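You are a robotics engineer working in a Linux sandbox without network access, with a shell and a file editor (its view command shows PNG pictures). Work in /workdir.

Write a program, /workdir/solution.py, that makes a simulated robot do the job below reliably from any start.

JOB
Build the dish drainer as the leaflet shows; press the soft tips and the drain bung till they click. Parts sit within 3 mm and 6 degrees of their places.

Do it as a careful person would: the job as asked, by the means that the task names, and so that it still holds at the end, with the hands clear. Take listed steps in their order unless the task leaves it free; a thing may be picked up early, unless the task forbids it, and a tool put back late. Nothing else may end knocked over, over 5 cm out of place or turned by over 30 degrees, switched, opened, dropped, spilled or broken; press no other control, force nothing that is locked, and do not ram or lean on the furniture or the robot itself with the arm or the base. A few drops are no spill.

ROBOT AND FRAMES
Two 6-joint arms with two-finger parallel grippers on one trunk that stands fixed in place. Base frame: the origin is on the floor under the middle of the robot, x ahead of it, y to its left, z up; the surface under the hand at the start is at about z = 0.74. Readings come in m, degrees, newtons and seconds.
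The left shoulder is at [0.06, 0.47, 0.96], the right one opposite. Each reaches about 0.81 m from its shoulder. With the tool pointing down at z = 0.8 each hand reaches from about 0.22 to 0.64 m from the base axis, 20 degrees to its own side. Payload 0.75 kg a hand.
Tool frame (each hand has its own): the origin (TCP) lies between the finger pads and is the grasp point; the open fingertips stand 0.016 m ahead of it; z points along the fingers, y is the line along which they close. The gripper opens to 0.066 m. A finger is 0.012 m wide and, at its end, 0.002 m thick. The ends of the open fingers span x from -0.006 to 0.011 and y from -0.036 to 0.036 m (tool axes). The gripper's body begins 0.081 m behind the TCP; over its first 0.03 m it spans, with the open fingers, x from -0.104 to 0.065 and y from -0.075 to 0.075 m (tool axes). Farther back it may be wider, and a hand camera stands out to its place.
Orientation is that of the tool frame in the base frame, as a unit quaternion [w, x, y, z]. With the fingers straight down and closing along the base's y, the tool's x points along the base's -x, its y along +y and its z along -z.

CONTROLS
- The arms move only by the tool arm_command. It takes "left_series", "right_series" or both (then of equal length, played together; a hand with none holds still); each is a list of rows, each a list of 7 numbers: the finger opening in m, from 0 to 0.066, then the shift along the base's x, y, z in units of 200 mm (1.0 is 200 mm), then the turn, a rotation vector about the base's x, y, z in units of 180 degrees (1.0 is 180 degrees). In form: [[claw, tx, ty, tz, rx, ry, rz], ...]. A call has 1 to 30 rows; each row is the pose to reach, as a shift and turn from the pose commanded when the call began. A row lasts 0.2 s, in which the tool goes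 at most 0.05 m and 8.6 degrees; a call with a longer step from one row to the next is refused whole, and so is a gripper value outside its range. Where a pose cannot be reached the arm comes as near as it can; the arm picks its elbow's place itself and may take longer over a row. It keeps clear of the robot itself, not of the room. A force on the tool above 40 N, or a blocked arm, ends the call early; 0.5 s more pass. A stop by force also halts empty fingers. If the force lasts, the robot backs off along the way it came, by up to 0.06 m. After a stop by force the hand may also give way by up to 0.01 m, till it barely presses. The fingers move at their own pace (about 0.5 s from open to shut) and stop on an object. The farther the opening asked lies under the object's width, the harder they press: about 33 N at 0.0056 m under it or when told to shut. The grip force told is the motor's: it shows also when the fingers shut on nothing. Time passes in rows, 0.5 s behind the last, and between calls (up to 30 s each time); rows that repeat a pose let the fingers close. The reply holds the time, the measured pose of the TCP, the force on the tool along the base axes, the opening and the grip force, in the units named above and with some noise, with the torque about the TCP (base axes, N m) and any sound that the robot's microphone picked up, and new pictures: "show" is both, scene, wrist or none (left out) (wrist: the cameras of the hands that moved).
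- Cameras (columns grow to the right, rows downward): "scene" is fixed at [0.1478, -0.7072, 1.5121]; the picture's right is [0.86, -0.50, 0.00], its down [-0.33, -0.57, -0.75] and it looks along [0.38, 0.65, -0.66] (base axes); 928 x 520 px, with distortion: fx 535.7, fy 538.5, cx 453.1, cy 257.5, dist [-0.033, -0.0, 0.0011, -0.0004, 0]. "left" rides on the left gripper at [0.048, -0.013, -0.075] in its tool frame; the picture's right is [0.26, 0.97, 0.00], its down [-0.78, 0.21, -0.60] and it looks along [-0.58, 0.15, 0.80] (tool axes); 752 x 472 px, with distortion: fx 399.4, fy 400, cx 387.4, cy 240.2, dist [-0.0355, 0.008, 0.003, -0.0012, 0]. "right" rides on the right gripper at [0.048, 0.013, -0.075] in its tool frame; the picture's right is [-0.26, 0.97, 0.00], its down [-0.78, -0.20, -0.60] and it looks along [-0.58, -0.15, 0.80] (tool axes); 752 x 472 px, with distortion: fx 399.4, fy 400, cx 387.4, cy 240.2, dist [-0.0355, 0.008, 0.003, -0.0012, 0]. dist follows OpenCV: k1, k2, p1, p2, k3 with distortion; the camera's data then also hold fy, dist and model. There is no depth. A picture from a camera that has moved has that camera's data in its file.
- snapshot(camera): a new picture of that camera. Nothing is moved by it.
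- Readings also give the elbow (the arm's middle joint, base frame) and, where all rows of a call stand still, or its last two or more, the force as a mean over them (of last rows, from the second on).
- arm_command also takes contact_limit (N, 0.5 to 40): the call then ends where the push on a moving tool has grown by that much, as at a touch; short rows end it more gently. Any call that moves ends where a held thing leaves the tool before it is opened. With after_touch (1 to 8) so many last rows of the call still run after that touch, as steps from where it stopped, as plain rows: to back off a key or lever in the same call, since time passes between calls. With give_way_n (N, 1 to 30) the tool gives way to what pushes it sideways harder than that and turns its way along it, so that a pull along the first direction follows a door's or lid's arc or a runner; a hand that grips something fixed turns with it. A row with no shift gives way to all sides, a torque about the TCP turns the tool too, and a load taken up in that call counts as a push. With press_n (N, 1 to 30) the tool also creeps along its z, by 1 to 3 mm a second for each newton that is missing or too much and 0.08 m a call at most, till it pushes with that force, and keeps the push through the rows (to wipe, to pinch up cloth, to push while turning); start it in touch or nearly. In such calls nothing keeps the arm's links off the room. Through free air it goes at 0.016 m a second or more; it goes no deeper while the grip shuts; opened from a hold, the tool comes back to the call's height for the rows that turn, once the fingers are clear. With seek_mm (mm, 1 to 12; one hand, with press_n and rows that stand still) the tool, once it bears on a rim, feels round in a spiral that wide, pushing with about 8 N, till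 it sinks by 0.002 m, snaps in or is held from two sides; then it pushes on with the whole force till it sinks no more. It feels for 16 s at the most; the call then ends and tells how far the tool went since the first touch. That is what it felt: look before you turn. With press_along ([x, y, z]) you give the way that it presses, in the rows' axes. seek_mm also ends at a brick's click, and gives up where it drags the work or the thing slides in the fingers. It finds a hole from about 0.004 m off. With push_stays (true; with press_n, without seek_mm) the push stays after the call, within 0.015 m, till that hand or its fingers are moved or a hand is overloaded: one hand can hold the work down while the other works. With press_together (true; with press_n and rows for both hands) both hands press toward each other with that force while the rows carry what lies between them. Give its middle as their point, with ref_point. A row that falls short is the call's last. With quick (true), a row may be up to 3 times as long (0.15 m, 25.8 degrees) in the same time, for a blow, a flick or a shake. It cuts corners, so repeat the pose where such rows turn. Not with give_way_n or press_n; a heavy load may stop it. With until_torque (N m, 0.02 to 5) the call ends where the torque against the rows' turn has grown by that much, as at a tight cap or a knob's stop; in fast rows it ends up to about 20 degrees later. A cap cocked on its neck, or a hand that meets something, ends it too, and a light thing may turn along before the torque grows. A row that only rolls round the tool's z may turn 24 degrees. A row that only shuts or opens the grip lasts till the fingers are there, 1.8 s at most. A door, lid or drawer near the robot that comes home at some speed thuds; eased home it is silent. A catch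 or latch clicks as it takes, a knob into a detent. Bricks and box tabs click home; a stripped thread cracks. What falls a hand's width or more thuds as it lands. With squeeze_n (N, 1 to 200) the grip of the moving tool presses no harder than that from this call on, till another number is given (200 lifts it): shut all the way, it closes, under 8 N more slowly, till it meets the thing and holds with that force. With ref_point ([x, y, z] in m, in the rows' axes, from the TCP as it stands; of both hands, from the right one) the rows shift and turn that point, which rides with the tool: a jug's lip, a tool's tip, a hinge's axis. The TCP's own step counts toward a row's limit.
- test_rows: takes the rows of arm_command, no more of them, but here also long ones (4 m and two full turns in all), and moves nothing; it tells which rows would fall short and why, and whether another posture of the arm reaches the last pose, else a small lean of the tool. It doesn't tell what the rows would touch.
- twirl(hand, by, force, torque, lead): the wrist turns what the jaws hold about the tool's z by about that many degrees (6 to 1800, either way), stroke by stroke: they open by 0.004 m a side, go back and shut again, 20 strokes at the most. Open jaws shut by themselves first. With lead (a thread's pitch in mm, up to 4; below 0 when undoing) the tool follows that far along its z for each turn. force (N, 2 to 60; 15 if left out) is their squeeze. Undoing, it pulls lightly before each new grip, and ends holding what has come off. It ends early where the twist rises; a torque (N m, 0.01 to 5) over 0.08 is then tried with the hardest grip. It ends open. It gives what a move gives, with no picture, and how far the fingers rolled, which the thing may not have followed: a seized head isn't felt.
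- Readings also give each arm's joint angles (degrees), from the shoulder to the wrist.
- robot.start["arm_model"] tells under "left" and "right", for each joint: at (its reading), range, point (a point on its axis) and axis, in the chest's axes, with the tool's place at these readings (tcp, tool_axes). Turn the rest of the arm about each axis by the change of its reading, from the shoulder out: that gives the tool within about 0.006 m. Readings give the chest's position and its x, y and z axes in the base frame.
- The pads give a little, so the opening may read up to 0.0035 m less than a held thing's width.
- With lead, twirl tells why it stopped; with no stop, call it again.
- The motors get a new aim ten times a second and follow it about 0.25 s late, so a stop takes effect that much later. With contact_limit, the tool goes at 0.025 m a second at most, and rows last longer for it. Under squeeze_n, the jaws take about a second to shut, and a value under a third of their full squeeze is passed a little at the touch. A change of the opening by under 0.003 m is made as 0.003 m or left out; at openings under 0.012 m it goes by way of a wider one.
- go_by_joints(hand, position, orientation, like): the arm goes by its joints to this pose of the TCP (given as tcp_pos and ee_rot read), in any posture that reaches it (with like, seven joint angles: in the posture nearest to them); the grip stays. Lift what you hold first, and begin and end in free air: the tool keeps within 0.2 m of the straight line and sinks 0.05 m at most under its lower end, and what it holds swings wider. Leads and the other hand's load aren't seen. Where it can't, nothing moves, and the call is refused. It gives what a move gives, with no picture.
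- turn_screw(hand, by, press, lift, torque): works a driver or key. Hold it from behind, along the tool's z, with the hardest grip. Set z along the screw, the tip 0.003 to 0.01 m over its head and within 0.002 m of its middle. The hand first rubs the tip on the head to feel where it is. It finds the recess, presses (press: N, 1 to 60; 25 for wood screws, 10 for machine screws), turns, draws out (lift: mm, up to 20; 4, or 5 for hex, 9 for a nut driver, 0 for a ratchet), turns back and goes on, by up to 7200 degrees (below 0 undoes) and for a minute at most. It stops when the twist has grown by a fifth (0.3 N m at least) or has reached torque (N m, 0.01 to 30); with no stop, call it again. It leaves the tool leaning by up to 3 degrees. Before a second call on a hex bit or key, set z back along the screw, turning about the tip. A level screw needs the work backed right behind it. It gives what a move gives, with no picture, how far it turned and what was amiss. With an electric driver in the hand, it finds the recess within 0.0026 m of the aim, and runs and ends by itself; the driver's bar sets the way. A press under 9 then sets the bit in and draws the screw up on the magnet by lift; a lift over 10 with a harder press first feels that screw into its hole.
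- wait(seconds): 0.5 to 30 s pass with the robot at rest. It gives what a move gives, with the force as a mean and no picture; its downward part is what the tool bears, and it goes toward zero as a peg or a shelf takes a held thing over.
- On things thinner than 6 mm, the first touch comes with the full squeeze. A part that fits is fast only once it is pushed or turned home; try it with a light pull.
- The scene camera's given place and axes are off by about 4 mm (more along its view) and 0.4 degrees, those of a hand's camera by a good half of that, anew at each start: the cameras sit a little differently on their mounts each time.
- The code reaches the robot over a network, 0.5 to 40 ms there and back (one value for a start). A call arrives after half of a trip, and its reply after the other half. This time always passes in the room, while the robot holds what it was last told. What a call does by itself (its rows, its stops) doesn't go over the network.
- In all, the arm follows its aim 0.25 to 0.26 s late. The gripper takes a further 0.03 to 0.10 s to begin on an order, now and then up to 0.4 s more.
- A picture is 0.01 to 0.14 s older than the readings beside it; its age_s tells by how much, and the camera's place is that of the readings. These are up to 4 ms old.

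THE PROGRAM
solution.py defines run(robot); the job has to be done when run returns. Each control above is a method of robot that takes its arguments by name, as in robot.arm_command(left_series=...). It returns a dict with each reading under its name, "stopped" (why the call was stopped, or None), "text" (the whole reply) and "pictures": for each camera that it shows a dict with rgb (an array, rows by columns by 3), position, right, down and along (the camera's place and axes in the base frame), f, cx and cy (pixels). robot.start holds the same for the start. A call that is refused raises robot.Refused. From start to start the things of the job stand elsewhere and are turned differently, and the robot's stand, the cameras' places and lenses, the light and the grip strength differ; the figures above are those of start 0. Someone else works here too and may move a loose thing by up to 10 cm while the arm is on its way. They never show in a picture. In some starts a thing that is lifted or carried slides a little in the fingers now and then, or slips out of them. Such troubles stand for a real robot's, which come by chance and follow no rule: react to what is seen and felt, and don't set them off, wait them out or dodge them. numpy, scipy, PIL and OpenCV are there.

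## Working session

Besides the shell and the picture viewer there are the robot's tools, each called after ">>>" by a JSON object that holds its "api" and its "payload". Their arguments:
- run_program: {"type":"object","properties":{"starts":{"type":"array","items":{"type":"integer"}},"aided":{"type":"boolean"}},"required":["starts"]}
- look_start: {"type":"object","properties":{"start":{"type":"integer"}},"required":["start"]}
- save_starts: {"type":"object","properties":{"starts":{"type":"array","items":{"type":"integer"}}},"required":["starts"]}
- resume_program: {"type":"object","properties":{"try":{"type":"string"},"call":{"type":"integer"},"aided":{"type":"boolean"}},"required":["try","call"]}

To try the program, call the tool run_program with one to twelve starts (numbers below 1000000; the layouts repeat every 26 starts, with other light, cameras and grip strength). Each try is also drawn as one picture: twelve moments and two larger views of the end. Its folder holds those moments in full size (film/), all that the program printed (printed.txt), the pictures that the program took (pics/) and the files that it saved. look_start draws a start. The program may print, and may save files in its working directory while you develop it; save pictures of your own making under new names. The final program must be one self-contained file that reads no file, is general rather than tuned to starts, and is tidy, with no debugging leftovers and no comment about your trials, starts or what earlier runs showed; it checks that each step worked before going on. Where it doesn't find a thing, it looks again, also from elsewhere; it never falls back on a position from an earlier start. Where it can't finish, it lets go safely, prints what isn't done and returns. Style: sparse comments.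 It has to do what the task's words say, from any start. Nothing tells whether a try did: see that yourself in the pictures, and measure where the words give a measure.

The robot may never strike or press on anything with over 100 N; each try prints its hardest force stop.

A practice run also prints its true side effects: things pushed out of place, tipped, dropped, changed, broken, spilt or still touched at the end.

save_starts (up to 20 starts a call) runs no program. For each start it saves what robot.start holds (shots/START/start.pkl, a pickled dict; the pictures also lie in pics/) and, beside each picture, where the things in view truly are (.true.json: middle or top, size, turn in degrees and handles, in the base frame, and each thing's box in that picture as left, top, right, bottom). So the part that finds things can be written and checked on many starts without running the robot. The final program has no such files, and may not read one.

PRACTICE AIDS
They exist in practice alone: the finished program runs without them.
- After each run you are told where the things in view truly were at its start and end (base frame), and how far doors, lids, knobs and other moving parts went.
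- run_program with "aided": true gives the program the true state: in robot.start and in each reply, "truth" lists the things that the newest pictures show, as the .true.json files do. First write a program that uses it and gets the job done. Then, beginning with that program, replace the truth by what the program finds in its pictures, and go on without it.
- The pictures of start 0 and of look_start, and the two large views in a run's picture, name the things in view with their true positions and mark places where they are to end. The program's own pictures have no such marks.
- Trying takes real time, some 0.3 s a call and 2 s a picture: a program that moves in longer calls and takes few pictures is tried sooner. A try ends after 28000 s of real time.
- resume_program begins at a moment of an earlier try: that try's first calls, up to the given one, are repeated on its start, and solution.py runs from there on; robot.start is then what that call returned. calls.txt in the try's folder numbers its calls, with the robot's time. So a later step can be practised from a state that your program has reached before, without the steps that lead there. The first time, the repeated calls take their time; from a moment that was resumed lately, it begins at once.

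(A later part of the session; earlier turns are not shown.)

```bash
cd /workdir && cat src/a_base.py src/c_kit.py src/d_arm.py
```

```text
"""Builds the dish drainer. Places are in the kit's frame: the origin lies on the table under the tray's middle."""
import copy
import functools
import re

import cv2
import numpy as np
from numpy.linalg import norm
from scipy.sparse.csgraph import dijkstra
from scipy.spatial import cKDTree
from scipy.spatial.transform import Rotation

MM, DEG = 1e-3, np.pi / 180
EX, EY, EZ = np.eye(3)


def note(*words): pass  #D
def record(*things): pass  #D
def trace(*things): pass  #D
UNITS = np.repeat([1e3, 1 / DEG], 3)  #D
class Trouble(Exception):
    """A step did not work out."""


# ---------------------------------------------------------------- geometry (poses are 4 x 4 matrices)

def unit(v):
    v = np.asarray(v, float)
    return v / (norm(v, axis=-1, keepdims=True) + 1e-12)


def angle(a, b):
    return np.arccos(np.clip((unit(a) * unit(b)).sum(-1), -1, 1))


def wrap(a):
    return (a + np.pi) % (2 * np.pi) - np.pi


def about(axis, a):
    a = np.asarray(a, float)
    i, j = (axis + 1) % 3, (axis + 2) % 3
    R = np.zeros(a.shape + (3, 3))
    R[..., axis, axis] = 1
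    R[..., i, i] = R[..., j, j] = np.cos(a)
    R[..., j, i] = np.sin(a)
    R[..., i, j] = -R[..., j, i]
    return R


def rot_x(a):
    return about(0, a)


def rot_y(a):
    return about(1, a)


def rot_z(a):
    return about(2, a)


def turn(v):
    return cv2.Rodrigues(np.asarray(v, float))[0]


def turn_of(R):
    return Rotation.from_matrix(R).as_rotvec()


def nearest_rotation(M):
    U, _, V = np.linalg.svd(M)
    return U @ V


def axes(z, y):
    """Rotation with this z axis and a y axis as near as can be to the given one."""
    z = unit(z)
    x = unit(np.cross(y, z))
    return np.stack(np.broadcast_arrays(x, np.cross(z, x), z), -1)


def pose(p=(0, 0, 0), R=np.eye(3)):
    p = np.asarray(p, float)
    T = np.zeros(np.broadcast_shapes(p.shape[:-1], R.shape[:-2]) + (4, 4))
    T[..., :3, :3], T[..., :3, 3], T[..., 3, 3] = R, p, 1
    return T


def inverse(T):
    R = np.swapaxes(T[..., :3, :3], -1, -2)
    return pose(-(R @ T[..., :3, 3:])[..., 0], R)


def moved(T, P):
    """The points P carried by the pose or poses T."""
    P = np.asarray(P, float)
    if P.ndim == 1:
        return T[..., :3, :3] @ P + T[..., :3, 3]
    return P @ np.swapaxes(T[..., :3, :3], -1, -2) + T[..., None, :3, 3]


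def offset(A, B):
    """Shift and turn that take pose B to pose A."""
    return np.r_[A[:3, 3] - B[:3, 3], turn_of(A[:3, :3] @ B[:3, :3].T)]


def nudged(T, x):
    return pose(T[:3, 3] + x[:3], turn(x[3:]) @ T[:3, :3])


def raised(T, height):
    return pose(np.multiply.outer(height, EZ)) @ T


def backed(T, way):
    return T @ pose(np.multiply.outer(way, -EZ))


def spread(shift, turning):
    """Information matrix of a pose that is known to so many metres and radians."""
    return np.diag(1 / np.r_[np.broadcast_to(shift, 3), np.broadcast_to(turning, 3)] ** 2.)


def softened(info, doubt):
    """The information that is left when a pose has this further doubt, itself given as information."""
    return np.linalg.inv(np.linalg.inv(info + np.eye(6)) + np.linalg.inv(doubt))


def taken_at(info, point):
    """Information that holds for a turn about this point, for a turn about the origin instead."""
    A = np.eye(6)
    A[:3, 3:] = np.cross(np.eye(3), point).T
    return A.T @ info @ A


def grid(*values):
    return [a.ravel() for a in np.meshgrid(*values, indexing='ij')]


def disc(radius, step):
    x, y = grid(*[np.arange(-int(radius / step), int(radius / step) + 1) * step] * 2)
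    return np.c_[x, y, 0 * x][np.hypot(x, y) <= radius]


# Things take up room as balls (x, y, z, radius) or as convex solids with eight corners.

def balls(P, r):
    P = np.reshape(P, (-1, 3))
    return np.c_[P, np.full(len(P), r)]


def chain(P, r, step):
    """Balls along a line through the points P."""
    P = np.asarray(P, float)
    along = np.r_[0, np.cumsum(norm(np.diff(P, axis=0), axis=1))]
    at = np.linspace(0, along[-1], int(along[-1] / step) + 2)
    return balls(np.array([np.interp(at, along, c) for c in P.T]).T, r)


def carried(T, B):
    return np.c_[moved(T, B[:, :3]), B[:, 3]]


def corners(low, high):
    return np.array([[x, y, z] for x in (low[0], high[0]) for y in (low[1], high[1]) for z in (low[2], high[2])], float)


def wedge(a, b):
    """The solid between two rectangles, each given as x from, x to, y from, y to and z in mm."""
    return np.array([(r[i], r[j], r[4]) for i in (0, 1) for j in (2, 3) for r in (a, b)]) * MM


def faces(solids):
    """Outward normals and offsets of the solids' faces."""
    a, b, c = (solids[:, list(k)] for k in ((0, 4, 0, 2, 0, 1), (1, 5, 1, 3, 2, 3), (2, 6, 4, 6, 4, 5)))
    n = unit(np.cross(b - a, c - a))
    n *= np.sign((n * (a - solids.mean(1, keepdims=True))).sum(2, keepdims=True))
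    return n.astype(np.float32), -(n * a).sum(2, keepdims=True).astype(np.float32)


def skin(solids, step):
    """Points along the solids' edges."""
    first, second = np.array([(i, i + bit) for bit in (1, 2, 4) for i in range(8) if not i & bit]).T
    a, way = solids[:, first].reshape(-1, 3), (solids[:, second] - solids[:, first]).reshape(-1, 3)
    count = (norm(way, axis=1) / step).astype(int)
    edge, k = np.nonzero(np.arange(count.max(initial=0)) < count[:, None])
    return np.vstack([solids.reshape(-1, 3), a[edge] + way[edge] * ((k + 1) / (count[edge] + 1))[:, None]])


def gap(solids, P):
    """How far each point is at least from all the solids."""
    flat = np.ascontiguousarray(P.reshape(-1, 3).T, np.float32)
    least = np.full(flat.shape[1], 9, np.float32)
    for n, d in zip(*faces(solids)):
        least = np.minimum(least, (n @ flat + d).max(0))
    return least.reshape(P.shape[:-1])


def struck(solids, eye, rays, grow=0.):
    """For each ray, at how many times its length it first meets a solid; 9 if it meets none."""
    first = np.full(len(rays), 9, np.float32)
    rays = np.ascontiguousarray(rays.T, np.float32)
    for n, d in zip(*faces(solids)):
        slope = n @ rays + 1e-9
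        t = (grow - n @ eye.astype(np.float32)[:, None] - d) / slope
        enter, leave = np.where(slope < 0, t, -9).max(0), np.where(slope < 0, 9, t).min(0)
        first = np.where((enter < leave) & (enter > 0), np.minimum(first, enter), first)
    return first


# ---------------------------------------------------------------- the tray and its board

TABLE = .74
BOARD, FLOOR, RIM = .012, .019, .0307
BOARD_LOW, BOARD_HIGH = np.array([-.1194, -.399]), np.array([.1995, .399])
TRAY_HALF = np.array([.0962, .1511])
PEG_SOCKETS = np.array([(68, 120 - 52 * k, 38.4) for k in range(4)]) * MM
HOOP_SOCKETS = np.array([(x, 125 - 32 * k, 34.4) for k in range(6) for x in (-67, 23)]) * MM
DRAIN = np.array([-77, -108, 24.9]) * MM
CUP_SEATS = {'teal': np.array([-.018, -.108, FLOOR]), 'white': np.array([.052, -.108, FLOOR])}
PEG_HOLDERS = np.array([(5, -205 - 50 * k, 28.2) for k in range(4)]) * MM
HOOP_HOLDERS = np.array([(x, 185 + 36 * k, 26.3) for k in range(6) for x in (-55, 35)]) * MM
BUNG_HOLDER = np.array([125, 200, 19.1]) * MM
DIVIDER_HOLDER = np.array([130, 290, 35]) * MM
SIDES = np.array([EX, EY, -EX, -EY])


def rounded(half, r, z, step=.006):
    """Points and outward normals of a rectangle with round corners."""
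    P, O = [], []
    for k, o in enumerate(SIDES):
        a = np.pi / 2 * (k + np.arange(.125, 1, .25))
        arc = np.c_[np.cos(a), np.sin(a), 0 * a]
        inner = np.r_[half - r, 0]
        t = SIDES[(k + 1) % 4]
        length = abs(t @ inner)
        straight = o * (abs(o @ inner) + r) + np.outer(np.linspace(-length, length, int(2 * length / step) + 2), t)
        P += [straight, (o + t) * inner + arc * r]
        O += [np.tile(o, (len(straight), 1)), arc]
    return np.vstack(P) + EZ * z, np.vstack(O)


def socket_edges(tops, r, eye, hole, chamfer):
    inside = rings(tops - EZ * chamfer, hole, GREY, 1, n=12)
    D = eye - inside[:, :3]
    at_top = inside[:, 6:9] * hole + D * chamfer / D[:, 2:]
    heights = np.outer(np.linspace(.15, .85, 4), EZ) * (FLOOR - tops[0, 2])
    wall = rod((tops[:, None] + heights).reshape(-1, 3), EZ, r, eye, GREY, 1, .6, .003)
    foot = rings(tops * [1, 1, 0] + EZ * FLOOR, r, GREY, 1, .4)
    return [rings(tops, r, GREY, -1), inside[norm(at_top, axis=1) <= hole + .8 * chamfer + 1e-6], wall, foot[facing(foot, eye) > .12]]


def rail_edges(eye):
    out = []
    for seat in CUP_SEATS.values():
        for o in SIDES:
            t = np.cross(EZ, o)
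            for d, face, top in ((.02665, -o, .0085), (.0305, o, .0111)):
                P = seat + o * d + np.outer(np.linspace(-.017, .017, 8), t)
                seen = (eye - P) @ face / (eye - P)[:, 2] > .2
                out.append(edges(P + EZ * top, t, EZ, GREY, 1, .7, .005)[seen])
                if not (abs(P[0, 0] - .017) < .006 and face @ o > 0):
                    out.append(edges(P, t, face, GREY, 1, .7, .005)[seen])
    return out


def kit_edges(eye):
    """Edges of all that is fixed on the board."""
    out = socket_edges(PEG_SOCKETS, .00894, eye, .00488, .0016) + socket_edges(HOOP_SOCKETS, .0069, eye, .0029, .0016)
    out += socket_edges(DRAIN[None], .0104, eye, .0059, 0) + rail_edges(eye)
    P, O = rounded(TRAY_HALF, .0128, RIM)
    rim = edges(P, np.cross(EZ, O), O, GREY, 1, 1, .005)
    P, O = rounded(TRAY_HALF + [.0025, 0], .0174, BOARD)
    foot = edges(P, np.cross(EZ, O), O, GREY, 1, .5, .005)
    out += [rim[facing(rim, eye) < .1], foot[facing(foot, eye) > .4]]
    C = corners(np.r_[BOARD_LOW, 0], np.r_[BOARD_HIGH, 0])[[4, 6, 2, 0, 4]]
    for a, b, o in zip(C, C[1:], SIDES):
        out.append(line(a + (b - a) * .02, b - (b - a) * .02, o, YELLOW, -1, .5, .008))
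        out[-1][:, 2] = 0 if (eye - a) @ o > 0 else BOARD
    for tops, r, limit in ((HOOP_HOLDERS, .00706, -.6), (PEG_HOLDERS, .00914, -.5), (BUNG_HOLDER, .01, -1)):
        E = rings(tops, r, WHITE, -1)
        out.append(E[facing(E, eye) > limit])
    return np.vstack(out + [rings(BUNG_HOLDER, .006, WHITE, 1)])


def ground(P):
    """Height of the table, board or tray floor under the points."""
    xy = P[..., :2]
    return np.where((np.abs(xy) < TRAY_HALF).all(-1), FLOOR, np.where(((xy > BOARD_LOW) & (xy < BOARD_HIGH)).all(-1), BOARD, 0.))


def fixtures():
    """Balls that fill the rim, sockets, rails and holders."""
    P, O = rounded(TRAY_HALF, .0128, RIM, .005)
    out = [balls(P - O * .002 - EZ * .002, .0028), balls((P - O * .002 - EZ * .011)[::2], .0055)]
    for tops, r in ((PEG_SOCKETS, .009), (HOOP_SOCKETS, .007), (DRAIN, .0104), (PEG_HOLDERS, .009), (HOOP_HOLDERS, .007), (BUNG_HOLDER, .01)):
        out += [balls(rings(tops - EZ * .002, r - .002, 0, 0, n=8)[:, :3], .0028), balls(tops - EZ * (r + .001), r)]
    for seat in CUP_SEATS.values():
        out += [chain(seat + o * .0286 + np.outer([-.017, .017], np.cross(EZ, o)) + EZ * .009, .0028, .005) for o in SIDES]
    x, y, z = grid(np.linspace(-.023, .023, 9), (-.0045, .0045), (-.003, -.011, -.019))
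    return np.vstack(out + [balls(DIVIDER_HOLDER + np.c_[x, y, z], .004)])


def find_kit(pic):
    """Pose of the kit in the robot's frame, from the dark tray on its pale board, or None."""
    cell = .004
    xs, ys = np.arange(.1, 1., cell), np.arange(-.75, .75, cell)
    P = np.stack(np.meshgrid(xs, ys, [TABLE + .018], indexing='ij'), -1)[:, :, 0]
    uv, seen = pic.project(P), pic.shows(P)
    grey, yellow = (pic.sample(pic.layer(kind), uv) for kind in (GREY, YELLOW))
    if seen.sum() < 1000:
        return None
    dark = np.clip((np.percentile(grey[seen], 80) - grey - .35) / .3, 0, 1) * seen
    wood = np.clip((yellow - np.percentile(yellow[seen], 30) - .1) / .15, 0, 1) * (1 - dark) * seen
    x, y = np.meshgrid(np.arange(-62, 63) * cell, np.arange(-115, 116) * cell, indexing='ij')
    found = []
    for yaw in np.arange(-24, 25, 3) * DEG:
        own = np.stack([x, y], -1) @ rot_z(yaw)[:2, :2]
        tray = (np.abs(own) < TRAY_HALF).all(-1)
        board = ((own > BOARD_LOW) & (own < BOARD_HIGH)).all(-1)
        score = sum(cv2.filter2D(a.astype(np.float32), -1, b.astype(np.float32), borderType=cv2.BORDER_CONSTANT)
                    for a, b in ((dark, tray * 1. - .3 * (board & ~tray)), (wood, board * 1.5 - tray * 3. - .5)))
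        i, j = np.unravel_index(score.argmax(), score.shape)
        found.append((score[i, j], pose([xs[i], ys[j], TABLE], rot_z(yaw))))
    found.sort(key=lambda f: -f[0])
    prior = spread([.02, .02, .004], np.array([.4, .4, 3]) * DEG)
    best = max((Fit([pic], kit_edges, T, prior, (12, 8, 5, 3, 2)) for _, T in found[:2]), key=lambda f: f.support)
    return best.T if best.share > .3 and best.support > 60 else None


# ---------------------------------------------------------------- arms

UPPER_ARM, FOREARM, WRIST = np.array([.05955, 0, .3]), .3, .1997
LOW, HIGH = np.array([-170, -95, 24, -165, 15, -168]) * DEG, np.array([170, 68.5, 160, 165, 108, 168]) * DEG
STIFFNESS = np.array([43, 265, 227, 10, 37, 10.])
SAG = np.array([0, .149, .11, .7, .26, 0]) * DEG
SLACK, SLACK_PER_LOAD = np.array([.14, .33, .22, .13, .2, .15]) * DEG, np.array([0, .09, .035, 0, 0, 0]) * DEG
WIDE = .066
FINGER = np.array([wedge((-1.6, 8.4, 0, 2.2, 16.7), (-22, 21, 0, 27, -40)), wedge((-26, 29, 4, 27, -40), (-26, 29, 6, 27, -72))])
PALM = np.array([corners(low, high) for low, high in (
    ((-23, -76, -102), (22, 76, -72)), ((-38, -40, -104), (31, 40, -73)), ((30, -25, -96), (65, 25, -70)),
    ((-118, -30, -137), (-30, 30, -94)), ((-30, -30, -225), (30, 30, -100)))]) * MM
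LINK = .036


def frames(q):
    """The hand's pose and each joint's place and axis, in the shoulder's frame."""
    R, turned = np.eye(3), []
    for joint, axis in enumerate((2, 1, 1, 2, 1, 2)):
        R = R @ about(axis, q[..., joint])
        turned.append(R)
    elbow = turned[1] @ UPPER_ARM
    wrist = elbow + turned[2][..., 2] * FOREARM
    return (pose(wrist + R[..., 2] * WRIST, R), np.stack([0 * elbow, 0 * elbow, elbow, wrist, wrist, wrist], -2),
            np.stack([M[..., axis] for M, axis in zip(turned, (2, 1, 1, 2, 1, 2))], -2))


def joints_for(T):
    """Joint angles, elbow up, for hand poses in the shoulder's frame; NaN where they are out of reach."""
    wrist = T[..., :3, 3] - T[..., :3, 2] * WRIST
    r, upper, bend = np.hypot(wrist[..., 0], wrist[..., 1]), norm(UPPER_ARM), np.arctan2(UPPER_ARM[0], UPPER_ARM[2])
    c = (r * r + wrist[..., 2] ** 2 - upper ** 2 - FOREARM ** 2) / (2 * upper * FOREARM)
    b = np.where(np.abs(c) < 1, np.arccos(np.clip(c, -1, 1)), np.nan)
    q1 = np.arctan2(wrist[..., 1], wrist[..., 0])
    q2 = np.arctan2(r, wrist[..., 2]) - np.arctan2(FOREARM * np.sin(b), upper + FOREARM * c) - bend
    M = np.swapaxes(rot_z(q1) @ rot_y(q2 + b + bend), -1, -2) @ T[..., :3, :3]
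    return np.stack([q1, q2, b + bend, np.arctan2(M[..., 1, 2], M[..., 0, 2]), np.arccos(np.clip(M[..., 2, 2], -1, 1)),
                     np.arctan2(M[..., 2, 1], -M[..., 2, 0])], -1)


def leeway(q):
    """How far the joints are from their nearest limit; negative where they are past it or out of reach."""
    return np.nan_to_num(np.minimum(q - LOW, HIGH - q).min(-1), nan=-1.)


def jacobian(q):
    T, places, spindles = frames(q)
    return np.vstack([np.cross(spindles, T[:3, 3] - places).T, spindles.T])


def loads(q):
    """Torque of the arm's own weight on each joint."""
    T, places, spindles = frames(q)
    elbow, wrist = places[..., 2, :], places[..., 3, :]
    torque = 0
    for middle, mass, joints in ((elbow / 2, 1., 2), ((elbow + wrist) / 2, 1.2, 3), (wrist + T[..., :3, 2] * .09, .9, 5)):
        torque = torque - 9.81 * mass * np.cross(spindles, middle[..., None, :] - places)[..., 2] * (np.arange(6) < joints)
    return torque


def aims_for(q, move, bias=np.zeros((2, 6))):
    """What the soft joints must be told so that they arrive at q by this move."""
    load, way = loads(q), np.clip(move / (.05 * DEG), -1, 1)
    return q - SAG * load + (SLACK + SLACK_PER_LOAD * np.abs(load)) * way + (bias[0] * (1 - way) + bias[1] * (1 + way)) / 2


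def rows_between(a, b):
    """How many rows at top speed the hand needs from joint angles a to b."""
    T = frames(np.linspace(a, b, 7))[0]
    turning = np.arccos(np.clip(((T[1:, ..., :3, :3] * T[:-1, ..., :3, :3]).sum((-1, -2)) - 1) / 2, -1, 1))
    return np.maximum(norm(np.diff(T[..., :3, 3], axis=0), axis=-1) / .046, turning / .14).max(0) * 6


@functools.lru_cache(64)
def gripper(opening):
    """The gripper's solids and points on their edges, in the hand's frame."""
    finger = FINGER + EY * opening / 2
    fingers = np.concatenate([finger, finger * [1, -1, 1]])
    return np.concatenate([fingers, PALM]), np.vstack([skin(fingers[::2], .014), skin(fingers[1::2], .03), skin(PALM, .04)])


def finger_edges(width):
    out = []
    for s in (1, -1):
        def at(*v):
            return (np.array(v) * MM + EY * width / 2) * [1, s, 1]
        for a, b, outward in ((at(8.39, 2.07, 16.68), at(19.04, 24.74, -36), [1, s, 1]),
                              (at(-1.58, 0, 16.68), at(-21.34, 5.44, -40), [-1, -.3 * s, 0])):
            out.append(line(a + (b - a) * .03, a + (b - a) * .8, outward, LIT, 1, step=.0012))
        out.append(line(at(-.6, 0, 16.68), at(7.4, 0, 16.68), [0, -s, .3], LIT, 1, step=.0006))
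    return np.vstack(out)


def least_width(width):
    """The least opening that is read while the fingers hold a thing of this width."""
    return max(min(width, .02) * .55 - .0025, width - .02, .0003)


class Arm:
    """One arm. Its true base, joint zeros and camera mount are worked out from what its camera sees."""

    def __init__(self, robot, name):
        self.robot, self.name, self.side = robot, name, 1 if name == 'left' else -1
        s = self.side
        self.shoulder = np.add(robot.start['chest position'], robot.start['arm_model'][name]['point'][1])
        self.nominal = pose([.0477, -.0126 * s, -.0748], nearest_rotation(
            np.array([[.256 * s, -.7757, -.5769], [.9667, .2053 * s, .1529 * s], [0, -.5968, .8024]])))
        self.mount, self.zero, self.base = self.nominal, np.zeros(6), None
        self.errors, self.sightings, self.finger_fit = np.zeros(18), [], None
        self.prior = np.diag(1 / np.r_[[.012] * 3, np.array([.7, .7, .7, .8, .8, .8, 2.2, 2.2, 2.2]) * DEG,
                                       [.002] * 3, [.25 * DEG] * 3] ** 2)
        self.cov = np.linalg.inv(self.prior)
        self.opening, self.held, self.grip, self.grip_info, self.grip_width = WIDE, None, None, None, 0
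        self.park, self.aside = np.array([[5 * s, -25, 115, 0, 80, 0], [5 if s > 0 else -60, -22, 118, 0, 80, 0]]) * DEG
        self.read(robot.start)
        self.aim, self.bias, self.clicked = aims_for(self.q, 0), np.zeros((2, 6)), False
        self.synced = False

    def read(self, reply):
        told = np.array(reply[self.name + '_joint angles'])[[0, 1, 3, 4, 5, 6]] * DEG
        q = told * [-self.side, 1, 1, -self.side, 1, -self.side]
        R = Rotation.from_quat(np.roll(reply[self.name + '_ee_rot'], -1)).as_matrix()
        miss = offset(pose(reply[self.name + '_tcp_pos'] - self.shoulder, R), frames(q)[0])
        w = np.repeat([1 / 1e-4, 1 / 1.5e-3], 3)
        self.q = q + np.linalg.lstsq(np.vstack([jacobian(q) * w[:, None], np.eye(6) / 8e-4]), np.r_[miss * w, np.zeros(6)], rcond=None)[0]
        self.width = reply[self.name + '_width']
        self.carry()

    def carry(self):
        if self.held:
            self.held.T = self.hand() @ self.grip

    def doubt_grip(self):
        """The pads fix the part across them, but it may slide and turn between them."""
        self.grip_info = taken_at(spread([.002, .0008, .002], np.array([2, 5, 2]) * DEG), EZ * .008 - self.grip[:3, 3])

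    def hold(self, fit):
        """Takes a fit of the held part for true, if it is a good one."""
        if fit.share > .45:
            self.grip, self.grip_info = fit.T, softened(np.linalg.inv(fit.cov), spread(.0007, .7 * DEG))
            self.carry()
        return fit.share > .45

    def hand(self, q=None):
        return self.base @ frames((self.q if q is None else q) + self.zero)[0]

    def solve(self, T):
        return joints_for(inverse(self.base) @ T) - self.zero

    def bones(self, q):
        """Places of the shoulder, elbow and wrist."""
        return moved(self.base, frames(q + self.zero)[1][..., 1:4, :])

    def solids(self, q=None, opening=None):
        q = self.q if q is None else q
        opening = round(self.width if opening is None else opening, 3)
        P = self.bones(q)
        across = np.cross(P[1] - P[0], P[2] - P[1])
        links = [moved(pose(a, axes(b - a, across)), corners([-LINK] * 3, (LINK, LINK, norm(b - a) + LINK / 2))) for a, b in zip(P, P[1:])]
        return np.concatenate([moved(self.hand(q), gripper(opening)[0]), links])

    def place(self, kit):
        self.base = self.rough_base = inverse(kit) @ pose(self.shoulder)

    def camera(self, q):
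        """The camera's pose and how it moves with the 18 errors."""
        T, places, spindles = frames(q + self.zero)
        T, places, spindles = self.base @ T, moved(self.base, places), spindles @ self.base[:3, :3].T
        C = T @ self.mount
        places, spindles = np.vstack([np.tile(self.base[:3, 3], (3, 1)), places]), np.vstack([np.eye(3), spindles])
        J = np.zeros((6, 18))
        J[:3, :3], J[:3, 3:12], J[3:, 3:12] = np.eye(3), np.cross(spindles, C[:3, 3] - places).T, spindles.T
        J[:3, 12:15] = J[3:, 15:] = T[:3, :3]
        return C, J

    def calibrate(self):
        """Fits the errors to the sightings so far; those near in time and posture count most."""
        self.sightings = self.sightings[:8] + self.sightings[8:][-22:]
        for _ in range(2 if len(self.sightings) > 8 else 4):
            H, g = self.prior.copy(), -self.prior @ self.errors
            if self.finger_fit:
                W = softened(self.finger_fit.info, spread(.15 * MM, .08 * DEG))
                H[12:, 12:] += W
                g[12:] += W @ offset(self.finger_fit.T, self.mount)
            for age, (q, T, info) in enumerate(self.sightings[::-1]):
                C, J = self.camera(q)
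                doubt = .12 + min(.4, norm(q - self.sightings[-1][0])) + .012 * age
                W, r = softened(info, spread(doubt * MM, .17 * doubt * DEG)), offset(T, C)
                W = W / (1 + r @ W @ r / 40) if len(self.sightings) > 4 else W
                H += J.T @ W @ J
                g += J.T @ W @ r
            self.cov = np.linalg.inv(H)
            self.errors = self.errors + self.cov @ g
            self.base, self.zero = nudged(self.rough_base, self.errors[:6]), self.errors[6:12]
            self.mount = nudged(self.nominal, self.errors[12:])
        self.carry()

    def fit_fingers(self, pic):
        kept, pic.T = pic.T, self.nominal
        fit = fit_camera(pic, finger_edges(self.width), spread(.002, .22 * DEG), (30, 24, 16, 10, 6, 4, 3, 2), self.mount, .06)
        pic.T = kept
        if fit.share > .45 and (not self.finger_fit or fit.support > self.finger_fit.support):
            self.finger_fit = fit
            self.calibrate()

    def send(self, aims, **options):
        """Plays joint aims, one for each row; too long steps are split."""
        aims = np.vstack([self.aim, aims])
        counts = np.ceil(rows_between(aims[:-1], aims[1:]) * .95 + 1e-6).astype(int)
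        aims = np.vstack([np.linspace(a, b, n + 1)[1:] for a, b, n in zip(aims, aims[1:], counts)])
        for first in range(0, len(aims), 30):
            start, piece = frames(self.aim)[0], aims[first:first + 30]
            rows = [np.r_[self.opening, offset(T, start) / np.repeat([.2, np.pi], 3)].tolist() for T in frames(piece)[0]]
            reply = self.robot.arm_command(**{self.name + '_series': rows}, **(options if first + 30 >= len(aims) else {}))
            self.read(reply)
            self.aim = piece[-1]
            for sound in re.findall('snap|click|pop', str(reply.get('heard'))):
                self.clicked = sound != 'pop'
            if reply['stopped']:
                self.aim, self.synced = aims_for(self.q, 0), False
                break
        return reply

    def sync(self):
        """Tells the arm a pose outright, so that it is known what later rows count from."""
        aim = aims_for(self.q, 0)
        T = frames(aim)[0]
        self.read(self.robot.go_by_joints(hand=self.name, position=(T[:3, 3] + self.shoulder).tolist(),
                                          orientation=np.roll(Rotation.from_matrix(T[:3, :3]).as_quat(), 1).tolist()))
        self.aim, self.synced = aim, True

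    def follow(self, path, pace=1., free=True, **options):
        """Goes from one set of joint angles to the next and eases to a halt. Free moves teach it the joints' friction."""
        aims = []
        for a, b in zip([self.q] + path, path):
            steps = np.linspace(0, 1, int(rows_between(a, b) / pace) + 2)
            if b is path[-1]:
                steps = np.r_[steps[:-1], 1 - steps[1] * np.array([.4, .1] if len(steps) > 2 else []), 1, 1]
            aims.append(aims_for(a + np.outer(steps, b - a), b - a, self.bias))
        reply = self.send(np.vstack(aims), **options)
        if reply['stopped']:
            raise Trouble(f'the {self.name} arm was stopped: {reply["stopped"]}')
        if free:
            self.learn(self.q - a, b - a)
        return reply

    def learn(self, made, meant):
        spare = np.clip(self.aim - aims_for(self.q, meant), -.6 * DEG, .6 * DEG)
        for joint in np.nonzero((np.abs(meant) > .05 * DEG) | (np.abs(made) > .05 * DEG))[0]:
            way = int(meant[joint] > 0)
            self.bias[way, joint] += .3 * (spare[joint] - self.bias[way, joint])

    def reach(self, T):
        q = self.solve(T)
        if leeway(q) < -3 * DEG or np.abs(q - self.q).max() > 1.2:
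            raise Trouble(f'the {self.name} arm cannot reach on')
        return q

    def slide(self, T, pace=.25, free=True, **options):
        """Takes the hand to the pose T in a straight line."""
        start = self.hand()
        way = offset(T, start)
        steps = np.linspace(0, 1, int(max(norm(way[:3]) / .046, norm(way[3:]) / .14) / pace) + 2)
        steps = np.r_[steps[:-1], [1 - steps[1] / 3] * (len(steps) > 2), 1]
        self.reach(T)
        Q = np.array([self.reach(nudged(start, way * s)) for s in steps])
        meant = np.gradient(Q, steps, axis=0)
        reply = self.send(aims_for(Q, meant, self.bias)[np.r_[:len(Q), -1]], **options)
        if reply['stopped']:
            raise Trouble(f'the {self.name} arm was stopped: {reply["stopped"]}')
        trace(self.name, free, Q[0], Q[-1], meant[-1], self.aim, self.q, self.bias.copy())  #D
        if free:
            self.learn(self.q - Q[0], meant[-1])
        return reply

    def settle(self, T, point=np.zeros(3), within=.0008, height=.6):
        """Brings the hand to the pose T till this point of it is near enough to its place; height weighs the error in z."""
        for _ in range(4):
            miss = moved(self.hand(), point) - moved(T, point)
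            note('   settle', miss * 1e3)  #D
            if norm(miss * [1, 1, height]) < within:
                break
            self.slide(T)

    def softness(self):
        """How far the hand gives upward for each newton."""
        return (jacobian(self.q)[2] ** 2 / STIFFNESS).sum()

    def lean(self, T, force):
        """Goes to the pose T and bears straight down with this further force on what holds against it."""
        q = self.reach(T)
        aim = aims_for(q, q - self.q, self.bias) + jacobian(q)[:3].T @ (-EZ * force) / STIFFNESS
        rows = 2 + int(norm(T[:3, 3] - self.hand()[:3, 3]) / .008)
        return self.send(np.linspace(self.aim, aim, rows + 1)[np.r_[1:rows + 1, rows]])

    def ease(self):
        """Stops leaning."""
        self.send([aims_for(self.q, 0, self.bias)] * 2)

    def open(self, opening, **options):
        self.opening = min(opening, WIDE)
        return self.send([self.aim] * 3, **options)
```

```bash
cd /workdir && cat src/i_hands.py src/j_job.py src/x_dev.py
```

```text
# ---------------------------------------------------------------- taking and putting

class Builder(Scout):
    """Takes parts, passes them on and puts them into their seats."""

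    def take(self, arm, part, grasp, width, lead=LEAD):
        """Takes a part from where it rests, or from the other hand."""
        giver = self.room.other(arm) if self.room.other(arm).held is part else None
        opening = min(width + PLAY, WIDE)
        arm.opening = min(arm.opening, opening)
        self.travel(arm, arm.solve(backed(part.T @ grasp, lead)), .002 if giver else .012)
        pic = self.look(arm, opening=opening)
        if giver:
            giver.hold(self.measure(giver, [pic]))
        else:
            self.watch(pic, part)
        H = part.T @ grasp
        arm.slide(backed(H, .018), .45)
        arm.settle(backed(H, .018), within=.0014, height=.4)
        arm.slide(H, .2)
        arm.settle(H, within=.0011, height=.8)
        part.sure = False
        arm.open(0, squeeze_n=SQUEEZE)
        arm.open(0)
        note(' grasp', part.shape.name, arm.name, 'width %.1f' % (arm.width * 1e3), offset(arm.hand(), H) * UNITS)  #D
        if not least_width(width) < arm.width < width + .006:
            self.withdraw(arm, opening)
            raise Trouble(f'the fingers missed the {part.shape.name}')
        seen, nominal = inverse(arm.hand()) @ part.T, inverse(grasp)
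        pinch = pose(EZ * .008)
        slip = offset(seen @ inverse(nominal) @ pinch, pinch) * [1, 0, 1, 0, 1, 0]
        arm.held, arm.grip_width, arm.grip = part, width, nudged(pinch, slip) @ inverse(pinch) @ nominal
        arm.doubt_grip()
        if giver:
            giver.held = None
            self.withdraw(giver, giver.grip_width + PLAY)
        else:
            part.former, part.seat = [part.T], None
            arm.slide(raised(arm.hand(), .006), .1, False)
            for height in LIFT + np.arange(3) * .03:
                arm.slide(raised(H, height), .25)
                if self.room.clearance(arm, arm.q[None], arm.width, other=NOBODY)[0] > -.002:
                    break
        self.check_grip(arm)

    def watch(self, pic, part):
        """Makes sure that the part to be taken and the loose things near it are still in their places."""
        if not self.confirm(part, [pic]):
            part.sure = False
            raise Trouble(f'the {part.shape.name} is not where it was')
        for other in self.room.parts:
            if other is not part and other.shape.lays and not other.seat and other.T is not None and self.absent(other, pic):
                other.lose()
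                raise Trouble(f'the {other.shape.name} is not where it was')

    def check_grip(self, arm):
        if arm.width < least_width(arm.grip_width):
            raise Trouble(f'the {arm.held.shape.name} slipped out of the fingers')

    def withdraw(self, arm, opening):
        arm.open(opening)
        arm.open(opening)
        way = next((way for way in (LEAD, SHORT, .015) if leeway(arm.solve(backed(arm.hand(), way))) > -2 * DEG), 0)
        arm.slide(backed(arm.hand(), way), .35, False)

    def let_go(self, arm):
        part = arm.held
        arm.ease()
        arm.held, part.info, part.sure = None, spread(.0015, 3 * DEG), False
        self.withdraw(arm, arm.grip_width + PLAY)

    def observe(self, arm, unlike):
        """A picture of the part in this hand, taken from the side with the other hand's camera."""
        part, watcher, H = arm.held, self.room.other(arm), arm.hand()
        low = part.shape.solid[np.argsort(part.shape.solid[:, 2])[:len(part.shape.solid) * 2 // 3 + 1], :3]
        P = moved(part.T, np.vstack([low[::len(low) // 5 + 1], part.shape.hull[np.argsort(part.shape.hull[:, 2])[:8:3]]]))
        moving = np.concatenate([arm.solids(q) for q in (arm.solve(raised(H, -.03)), arm.q) if leeway(q) > -9 * DEG])
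        q = self.viewpoint(watcher, P, .125 + .9 * part.shape.size, 27, [np.cross(EZ, H[:3, 1])] + unlike, [part], moving)
        return [] if q is None else [self.look(watcher, q)]

    def gauge(self, arm, within, unlike=()):
        """Pictures of the part in this hand from both cameras, till it is known so well where its lower end is."""
        self.check_grip(arm)
        part, pics = arm.held, [self.look(arm)]
        for _ in range(3):
            pics += self.observe(arm, list(unlike) + [pic.eye - part.middle for pic in pics[1:]])
            fit = self.measure(arm, pics)
            level = arm.hand()[:2, :3]
            if fit.share > .55 and np.linalg.eigvalsh(level @ fit.cov[:3, :3] @ level.T).max() < within ** 2:
                break
        if not arm.hold(fit):
            raise Trouble(f'the {part.shape.name} is not to be made out in the fingers')
        return pics

    def lay(self, arm, T, blind=False):
        """Sets the part down in order to take it in another way."""
        part = arm.held
        self.travel(arm, arm.solve(raised(T @ inverse(arm.grip), LIFT)))
        self.check_grip(arm)
        if not blind:
            arm.hold(self.measure(arm, [self.look(arm)]))
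            if not self.still_good(arm, T, .01, -.003):
                return
        H = T @ inverse(arm.grip)
        arm.slide(raised(H, .008), .35)
        arm.settle(raised(H, .006), within=.002, height=.5)
        for level in (-.001, -.003, -.006):
            arm.slide(raised(H, level), .08, False)
            if arm.hand()[2, 3] < H[2, 3] + .001:
                break
        note(' lay', part.shape.name, arm.name, offset(arm.hand(), H) * UNITS)  #D
        self.let_go(arm)
        part.T, part.info = part.shape.set_down(pose(part.T[:3, 3], T[:3, :3])), spread([.002, .002, .0005], np.array([2, 2, 5]) * DEG)
        part.former, part.sure = [part.T], not blind and part.shape.core < .01

    def still_good(self, arm, T, lift, spare=-.0015):
        """Whether the hand, gripping as it does, can take its part to the pose T from so far above."""
        Q = arm.solve(raised(T @ inverse(arm.grip), np.array([0, lift])))
        return (leeway(Q) > -2 * DEG).all() and np.abs(Q - arm.q).max() < .8 and \
            self.room.clearance(arm, Q[:1], min(arm.grip_width + PLAY, WIDE), loaded=False, other=NOBODY)[0] > spare

    def height(self, arm, seat):
        return (inverse(seat.T) @ arm.hand() @ arm.grip)[2, 3]

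    def insert(self, arm, seat, T):
        """Puts the part into its seat, turned as in T. False if it sits in the fingers otherwise than was planned for."""
        part, spin, views, aside = arm.held, inverse(seat.T) @ T, [], np.zeros(3)

        def hand_at(height):
            return seat.T @ pose(aside + EZ * height) @ spin @ inverse(arm.grip)

        self.travel(arm, arm.solve(hand_at(seat.depth + .02)))
        for attempt in range(6):
            for _ in range(3):
                before = part.T
                pics = self.gauge(arm, .00035, views[-1:])
                if seat.base and not self.confirm(seat.base.part, pics) and not self.is_home(seat.base.part, seat.base):
                    seat.base.part.sure, seat.base.part.seat = False, None
                    raise Trouble(f'{seat.base.name} is not in its place any more')
                if not self.still_good(arm, seat.T @ spin, seat.depth + .015):
                    return False
                if norm(moved(part.T, part.shape.hull) - moved(before, part.shape.hull), axis=1).max() < .005:
                    break
                self.travel(arm, arm.solve(hand_at(seat.depth + .015)), .006)
            views.append(pics[-1].eye - part.middle)
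            aside = rot_z(2.4 * attempt) @ EX * .0012 * (attempt > 1)
            arm.slide(hand_at(seat.depth + .006))
            arm.settle(hand_at(seat.depth + .004), arm.grip[:3, 3], .0007, .15)
            arm.clicked = False
            if self.sink(arm, seat, hand_at) and (seat.clicks or self.bottomed(arm, seat) or self.sink(arm, seat, hand_at) and self.bottomed(arm, seat)):
                self.let_go(arm)
                return True
            arm.ease()
            arm.slide(raised(arm.hand(), max(seat.depth + .012 - self.height(arm, seat), .005)), .15, False)
            arm.doubt_grip()
        raise Trouble(f'the {part.shape.name} does not go in')

    def sink(self, arm, seat, hand_at):
        """Lowers the part into its seat and leans on it as far as it resists. False if it stays on the rim or sticks."""
        height, lead = self.height(arm, seat), 0
        for _ in range(30):
            force = 5.5 if height > seat.depth - .002 else 23 if seat.clicks else 11 if height > .003 else 3
            step = .003 + .3 * max(min(seat.depth - height, height), 0)
            most = max(force * arm.softness() - .003, 0)
            lead = min(lead, most)
            reply = arm.lean(hand_at(height - step - min(lead, .002)), max(lead - .002, 0) / arm.softness())
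            before, height = height, self.height(arm, seat)
            note(' sink', 'step %.1f force %.1f height %.1f' % (step * 1e3, (lead + .003) / arm.softness(), height * 1e3), (inverse(seat.T) @ arm.hand() @ arm.grip)[:2, 3] * 1e3, arm.width)  #D
            self.check_grip(arm)
            if arm.clicked or reply['stopped'] or height < (-.005 if seat.clicks else .001) or lead == most and height > before - .0008:
                break
            lead = 1.3 * max(lead + step + height - before, 0)
        return arm.clicked if seat.clicks else height < seat.depth / 3

    def bottomed(self, arm, seat):
        """Whether the part, which may have slid in the fingers, is seen to be down in its seat."""
        arm.ease()
        arm.doubt_grip()
        seen = arm.hold(self.measure(arm, [self.look(self.room.other(arm)), self.look(arm)]))
        off = moved(inverse(seat.T) @ arm.held.T, EZ * seat.depth) - EZ * seat.depth
        note(' bottomed', seen, off * 1e3)  #D
        return not seen or off[2] < seat.depth / 3 and norm(off[:2]) < .0055

    def check(self, part, seat, pics):
        """Measures a part at its seat; False if the pictures show that it is not home."""
        home, prior = seat.home(part), spread([.0015, .0015, .004], 2.5 * DEG)
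        heights, tilts = np.arange(0, min(seat.depth, .03) + .003, .0015), np.vstack([np.zeros(3), SIDES * 3 * DEG])
        fit = refit(self.screen(pics, part), part.shape, home, prior, np.outer(heights, EZ), tilts, home[:3, 3])
        off = offset(fit.T, home) * [1, 1, 1, 1, 1, len(part.shape.spins) < 24]
        note(' check', seat.name, 'share %.2f support %.0f' % (fit.share, fit.support), off * UNITS, np.sqrt(np.diag(fit.cov))[:3] * 1e3)  #D
        if fit.share < .45:
            return fit.missed < 6
        part.T, part.info = fit.T, softened(fit.info + prior, spread(.0004, .4 * DEG))
        off = np.maximum(np.where(np.arange(6) == 2, off, np.abs(off)) - np.sqrt(np.diag(fit.cov)), 0) / (1 + seat.clicks)
        if off[2] > .0025 or norm(off[:2]) > .0025 or norm(off[3:]) > 5.5 * DEG:
            return False
        seat.steady(part)
        return True

    def is_home(self, part, seat, pics=None):
        """Checks a part in these pictures and, if they leave a doubt, in close views from two sides."""
        if pics and self.check(part, seat, pics):
            return True
        arm, pics = self.watcher(part.middle), []
        for _ in range(2):
            P = moved(seat.T, part.shape.solid[::len(part.shape.solid) // 6 + 1, :3])
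            q = self.viewpoint(arm, P, .14 + 1.3 * part.shape.size, 35, [pic.eye - P.mean(0) for pic in pics], [part],
                               None if self.room.other(arm).held else NOBODY)
            pics += [] if q is None else [self.look(arm, q)]
        return self.check(part, seat, pics)


# ---------------------------------------------------------------- the job

def under(P, height):
    return np.reshape(P, (-1, 3)).mean(0) * [1, 1, 0] + EZ * height


class Job(Builder):
    def __init__(self, robot):
        super().__init__(robot)
        peg, hoop, tip = Peg(), Hoop(), Tip()
        bung, teal, white, tips = Part(Bung()), Part(Cup(True)), Part(Cup(False)), [Part(tip) for _ in range(4)]
        pegs = [Part(peg, pose(under(holder, BOARD))) for holder in PEG_HOLDERS]
        hoops = [Part(hoop, pose(under(pair, BOARD))) for pair in HOOP_HOLDERS.reshape(-1, 2, 3)[::-1]]
        self.divider = Part(Divider(), pose(under(DIVIDER_HOLDER, BOARD)))
        self.holder = Seat("the divider's holder", [self.divider], under(DIVIDER_HOLDER, BOARD), DIVIDER_HOLDER[2] - BOARD, 2)
        self.loose = [teal] + tips + [bung, white]
        self.room.parts = pegs + hoops + [self.divider] + self.loose
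        for part in pegs + hoops + [self.divider]:
            part.info, part.sure = spread([.0007, .0007, .0003], 1 * DEG), True
        posts = [Seat(f'peg {k + 1}', pegs, under(PEG_SOCKETS[k], FLOOR), .0194, 1.5) for k in (1, 2, 0, 3)]
        cups = [Seat(f'the {name} cup', [cup], CUP_SEATS[name], .011, .2) for name, cup in (('white', white), ('teal', teal))]
        self.seats = [Seat('the drain bung', [bung], under(DRAIN, FLOOR + .0005), .0055, .5, True), *posts,
                      *(Seat(f'the tip on {post.name}', tips, EZ * .087, .013, 1, True, post) for post in posts),
                      *(Seat(f'hoop {k + 1}', hoops, under(HOOP_SOCKETS[2 * k:2 * k + 2], FLOOR - .0005), .016, 3) for k in range(5, -1, -1)),
                      *cups, Seat('the divider', [self.divider], EZ * .0035, .0815, 1, base=cups[1])]

    def survey(self):
        room = self.room
        scene = self.overview()
        card = find_leaflet([scene])
        if card.share > .4:
            room.leaflet = moved(card.T, Leaflet().solid)
        scene.cover(np.concatenate([arm.solids() for arm in self.arms] + [[room.leaflet]]))
        pics = [scene]
        for arm in self.arms:
            self.calibrate(arm)
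            pics += self.sweep(arm, np.array([(-.16, .12), (.1, .16), (.1, .4), (-.14, .4)]) * [1, arm.side])
            self.travel(arm, arm.park)
        for part in self.loose:
            self.spot(part, pics)
        room.wary = False
        for part in self.loose:
            if part.T is None:
                self.find(part, 2)

    def locate(self, part):
        for _ in range(3):
            if part.T is None and not self.find(part):
                break
            if part.sure or self.inspect(part):
                return
            part.lose()
        raise Trouble(f'the {part.shape.name} is not to be found')

    def make_way(self):
        """Fetches the loose parts that the pegs and hoops would put out of reach."""
        for part in self.loose:
            if part.T is not None and not part.seat and part.middle[0] > TRAY_HALF[0] and abs(part.middle[1]) < .3:
                seat = next(seat for seat in self.seats if part in seat.parts)
                now, parts = self.room.parts, [Part(s.parts[0].shape, s.T) for s in self.seats[:self.seats.index(seat)]]
                self.room.parts = parts + [other for other in now if other in self.loose or other is self.divider]
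                plan = Plan(self.room, part, seat)
                free = plan.pick() or plan.fetch() and plan.cost < 4
                self.room.parts = now
                note('AHEAD', part.shape.name, bool(free), plan.cost)  #D
                if not free:
                    self.attempt(self.bring, part)

    def holding(self, part):
        return next((arm for arm in self.arms if arm.held is part), None)

    def bring(self, part, failures=0, clear=True):
        """Moves a part that is hard to get at to a free spot, or else first what is in the way to it."""
        self.locate(part)
        plan = Plan(self.room, part)
        how, cost = plan.fetch(), plan.cost + 1.5 * failures
        others = [other for other in self.loose + [self.divider] if other is not part and other.T is not None and not other.seat
                  and norm(other.middle - part.middle) < .2]
        for other in sorted(others, key=lambda other: norm(other.middle - part.middle))[:3] if clear and cost > 7 else []:
            if plan.fetch([other]) and plan.cost + 3.5 < cost:
                note('CLEAR', other.shape.name, cost, plan.cost)  #D
                return self.lift_divider() if other is self.divider else self.bring(other, clear=False)
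        if how is None:
            raise Trouble(f'the {part.shape.name} cannot be taken')
        arm, grasp, width, place = how
        note('FETCH', part.shape.name, arm.name, '%.1f' % cost, arm.solve(part.T @ grasp) / DEG, inverse(grasp)[:3, 2], grasp[:3, 3] * 1e3, width)  #D
        self.take(arm, part, grasp, width, SHORT)
        self.lay(arm, place, True)

    def lift_divider(self):
        """Gets the divider into the right hand, so that the left one can reach past its holder."""
        (left, right), part = self.arms, self.divider
        for _ in range(5):
            if right.held:
                return self.travel(right, right.park)
            if not left.held:
                self.locate(part)
            plan = Plan(self.room, part, self.holder)
            how = plan.passing(left, left.grip, left.grip_width, part.shape.costs)[1] if left.held else plan.pick()
            if how and left.held:
                self.hand_over(left, *how[1])
            elif how:
                self.take(how[0], part, *how[1:])
        raise Trouble('the divider cannot be taken out of the way')

    def build(self, part, seat, failures=0):
        """Takes the part to the seat, with as many changes of grasp as that needs."""
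        for _ in range(14):
            arm = self.holding(part)
            if not arm and self.holding(self.divider):
                if failures < 5 and norm((part.former[0] if part.T is None else part.T)[:3, 3] - DIVIDER_HOLDER) < .2:
                    self.lift_divider()
                    self.bring(part, clear=False)
                self.build(self.divider, self.holder)
                self.divider.seat = None
                continue
            if not arm:
                self.empty_hands()
                self.locate(part)
                plan = Plan(self.room, part, seat)
                how = plan.pick()
                if how is None or plan.cost > 12 - failures and plan.fetch() and plan.cost < 4:
                    self.bring(part, failures)
                    continue
                note('PICK', part.shape.name, how[0].name, '%.1f' % plan.cost, how[0].solve(part.T @ how[1]) / DEG, inverse(how[1])[:3, 2], how[1][:3, 3] * 1e3)  #D
                self.take(how[0], part, *how[1:])
                continue
            plan, other = Plan(self.room, part, seat), self.room.other(arm)
            kind, how = plan.onward(arm) or ('', None)
            note('NEXT', kind, '%.1f' % plan.cost)  #D
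            if kind == 'lay':
                self.lay(arm, how)
            elif kind == 'pass':
                self.hand_over(arm, *how)
            elif kind != 'seat':
                self.put_away(arm)
            elif self.insert(arm, seat, how):
                if not self.is_home(part, seat, [self.look(other), self.look(arm)]):
                    raise Trouble(f'the {part.shape.name} is not home')
                part.seat = seat
                return
        raise Trouble(f'the {part.shape.name} does not get to its place')

    def hand_over(self, giver, q, grasp, width):
        part, taker = giver.held, self.room.other(giver)
        planned = giver.hand(q) @ giver.grip
        self.travel(giver, q)
        self.gauge(giver, .0008)
        if norm(offset(part.T, planned) / np.repeat([.006, 7 * DEG], 3)) < 1:
            self.take(taker, part, grasp, width)

    def put_away(self, arm):
        """Sets the held part down on a free spot, in one of its resting poses if the grip allows."""
        plan, shape = Plan(self.room, arm.held), arm.held.shape
        for rests in (np.concatenate([rest @ shape.spins for rest in shape.rests]), None):
            place = plan.place_for(arm, inverse(arm.grip), arm.grip_width, plan.free_spots(), rests)
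            if place is not None:
                return self.lay(arm, place, True)
        raise Trouble(f'there is no place for the {shape.name}')

    def empty_hands(self):
        for arm in self.arms:
            if arm.held:
                self.put_away(arm)

    def recover(self):
        """After a mishap: sees which hands still hold something and takes them clear of the work."""
        for arm in self.arms:
            arm.ease()
            if arm.held:
                arm.open(0)
                if arm.width < least_width(arm.grip_width):
                    arm.held.lose()
                    arm.held = None
                    arm.open(arm.grip_width + PLAY)
            ways = [raised(arm.hand(), np.linspace(0, .04, 5))] + [backed(arm.hand(), np.linspace(0, .04, 5))] * (not arm.held)
            ways = [Q for Q in map(arm.solve, ways) if (leeway(Q) > -3 * DEG).all()]
            room = [self.room.clearance(arm, Q, arm.width) for Q in ways]
            if ways and room[0][0] < .004:
                arm.slide(arm.hand(ways[np.argmax([r.sum() for r in room])][-1]), .2, False)

    def attempt(self, action, *things):
        """Whether the action went through; if not, the hands are made ready for the next."""
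        try:
            action(*things)
            return True
        except (Trouble, self.robot.Refused) as trouble:
            print('Trouble:', trouble)
            note('TROUBLE', trouble); state(self)  #D
        if action != self.recover:
            self.attempt(self.recover)
        return False

    def fill(self, seat, failures):
        spare = [part for part in seat.parts if not part.seat]
        held = [arm.held for arm in self.arms if arm.held in spare]
        for part in [part for part in self.loose if part.T is None and part.former][:2 * (failures < 4)]:
            self.attempt(self.locate, part)
        if held and failures % 4 == 3 and held[0].shape.lays:
            self.empty_hands()
        self.build((held or spare[failures // 4 % len(spare):])[0], seat, failures)
        if seat is self.seats[0]:
            self.make_way()

    def review(self):
        """Looks the built parts over from all round; one that is not home counts as not built."""
        pics = []
        for arm in self.arms:
            for y in (.08, -.08):
                place = np.array([[0, y, .06]])
                q = self.viewpoint(arm, place, .26, 45, [pic.eye - place[0] for pic in pics[-1:]], other=NOBODY)
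                pics += [] if q is None else [self.look(arm, q)]
            self.travel(arm, arm.park)
        for seat in self.seats:
            part = seat.part
            if part and not self.is_home(part, seat, pics):
                part.seat, part.sure = None, False

    def work(self):
        """Fills the seats in the leaflet's order; one that fails time and again is left for the next round."""
        self.survey()
        for tries in (7, 4, 2):
            failures = dict.fromkeys(self.seats, 0)
            while due := [seat for seat in self.seats if not seat.part and failures[seat] < tries and (not seat.base or seat.base.part)]:
                note('=====', due[0].name); state(self)  #D
                self.attempt(self.fill, due[0], failures[due[0]])
                failures[due[0]] += 1
            self.attempt(self.empty_hands)
            self.attempt(self.review)
            if all(seat.part for seat in self.seats):
                break

    def finish(self):
        self.attempt(self.empty_hands)
        for arm in self.arms:
            self.attempt(self.travel, arm, arm.park)


def run(robot):
    robot = Rec(robot)  #D
    try:
        job = Job(robot)
    except (Trouble, robot.Refused) as trouble:
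        print('Nothing is built:', trouble)
        return
    job.attempt(job.work)
    job.finish()
    undone = [seat.name for seat in job.seats if not seat.part]
    print('Not done: ' + ', '.join(undone) if undone else 'The dish drainer is built.')
    note('END', undone, 'cpu', time.process_time())  #D


import pickle, time, traceback, os
cv2.setNumThreads(1)
np.set_printoptions(precision=2, suppress=True, linewidth=220, legacy='1.25')
LOG = open('log.txt', 'w')
DUMP = open('dump.pkl', 'wb')
CALLS = open('replies.pkl', 'wb')
class Rec:
    n, t = 0, 0.
    def __init__(self, robot):
        self.robot, self.start, self.Refused = robot, robot.start, robot.Refused
        self.save('start', {}, robot.start)
    def save(self, name, kw, r):
        r = dict(r); r['pictures'] = {k: {a: b for a, b in v.items() if a != 'rgb'} for k, v in r.get('pictures', {}).items()}
        pickle.dump((name, kw, r), CALLS); CALLS.flush()
    def __getattr__(self, name):
        def call(**kw):
            r = getattr(self.robot, name)(**kw)
            Rec.n += 1; Rec.t = r.get('time', Rec.t); Rec.last = r
            self.save(name, kw, r)
            if r['stopped'] or r.get('heard'): note('!!', (r['stopped'] or '')[:90], r.get('heard'))
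            return r
        return call
def note(*words):
    print('%d %.0f|' % (Rec.n, Rec.t), *words, file=LOG, flush=True)
def record(job, pic):
    name = [k for k in Rec.last['pictures']][0]
    pickle.dump(dict(n=Rec.n, name=name, T=pic.T, data={a: b for a, b in Rec.last['pictures'][name].items() if a != 'rgb'}, hands={a.name: a.hand() for a in job.arms},
                     solids={a.name: a.solids() for a in job.arms}, leaflet=job.room.leaflet, parts=[(p.shape.name, p.T) for p in job.room.parts],
                     held={a.name: job.room.parts.index(a.held) for a in job.arms if a.held}), DUMP); DUMP.flush()
def START(): return int(os.getcwd().split('start')[-1].split('_')[0])
TRACE = open('trace.pkl', 'wb')
STATES = open('states.pkl', 'wb')
def trace(*things): pickle.dump((Rec.n,) + things, TRACE); TRACE.flush()
def state(job):
    parts = job.room.parts
    pickle.dump(dict(n=Rec.n, kit=job.kit, leaflet=job.room.leaflet, parts=[(p.shape.name, p.T, p.seat and p.seat.name) for p in parts],
                     arms=[dict({k: getattr(a, k) for k in 'base zero mount q width opening grip grip_width'.split()}, held=a.held and parts.index(a.held)) for a in job.arms]), STATES); STATES.flush()
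```

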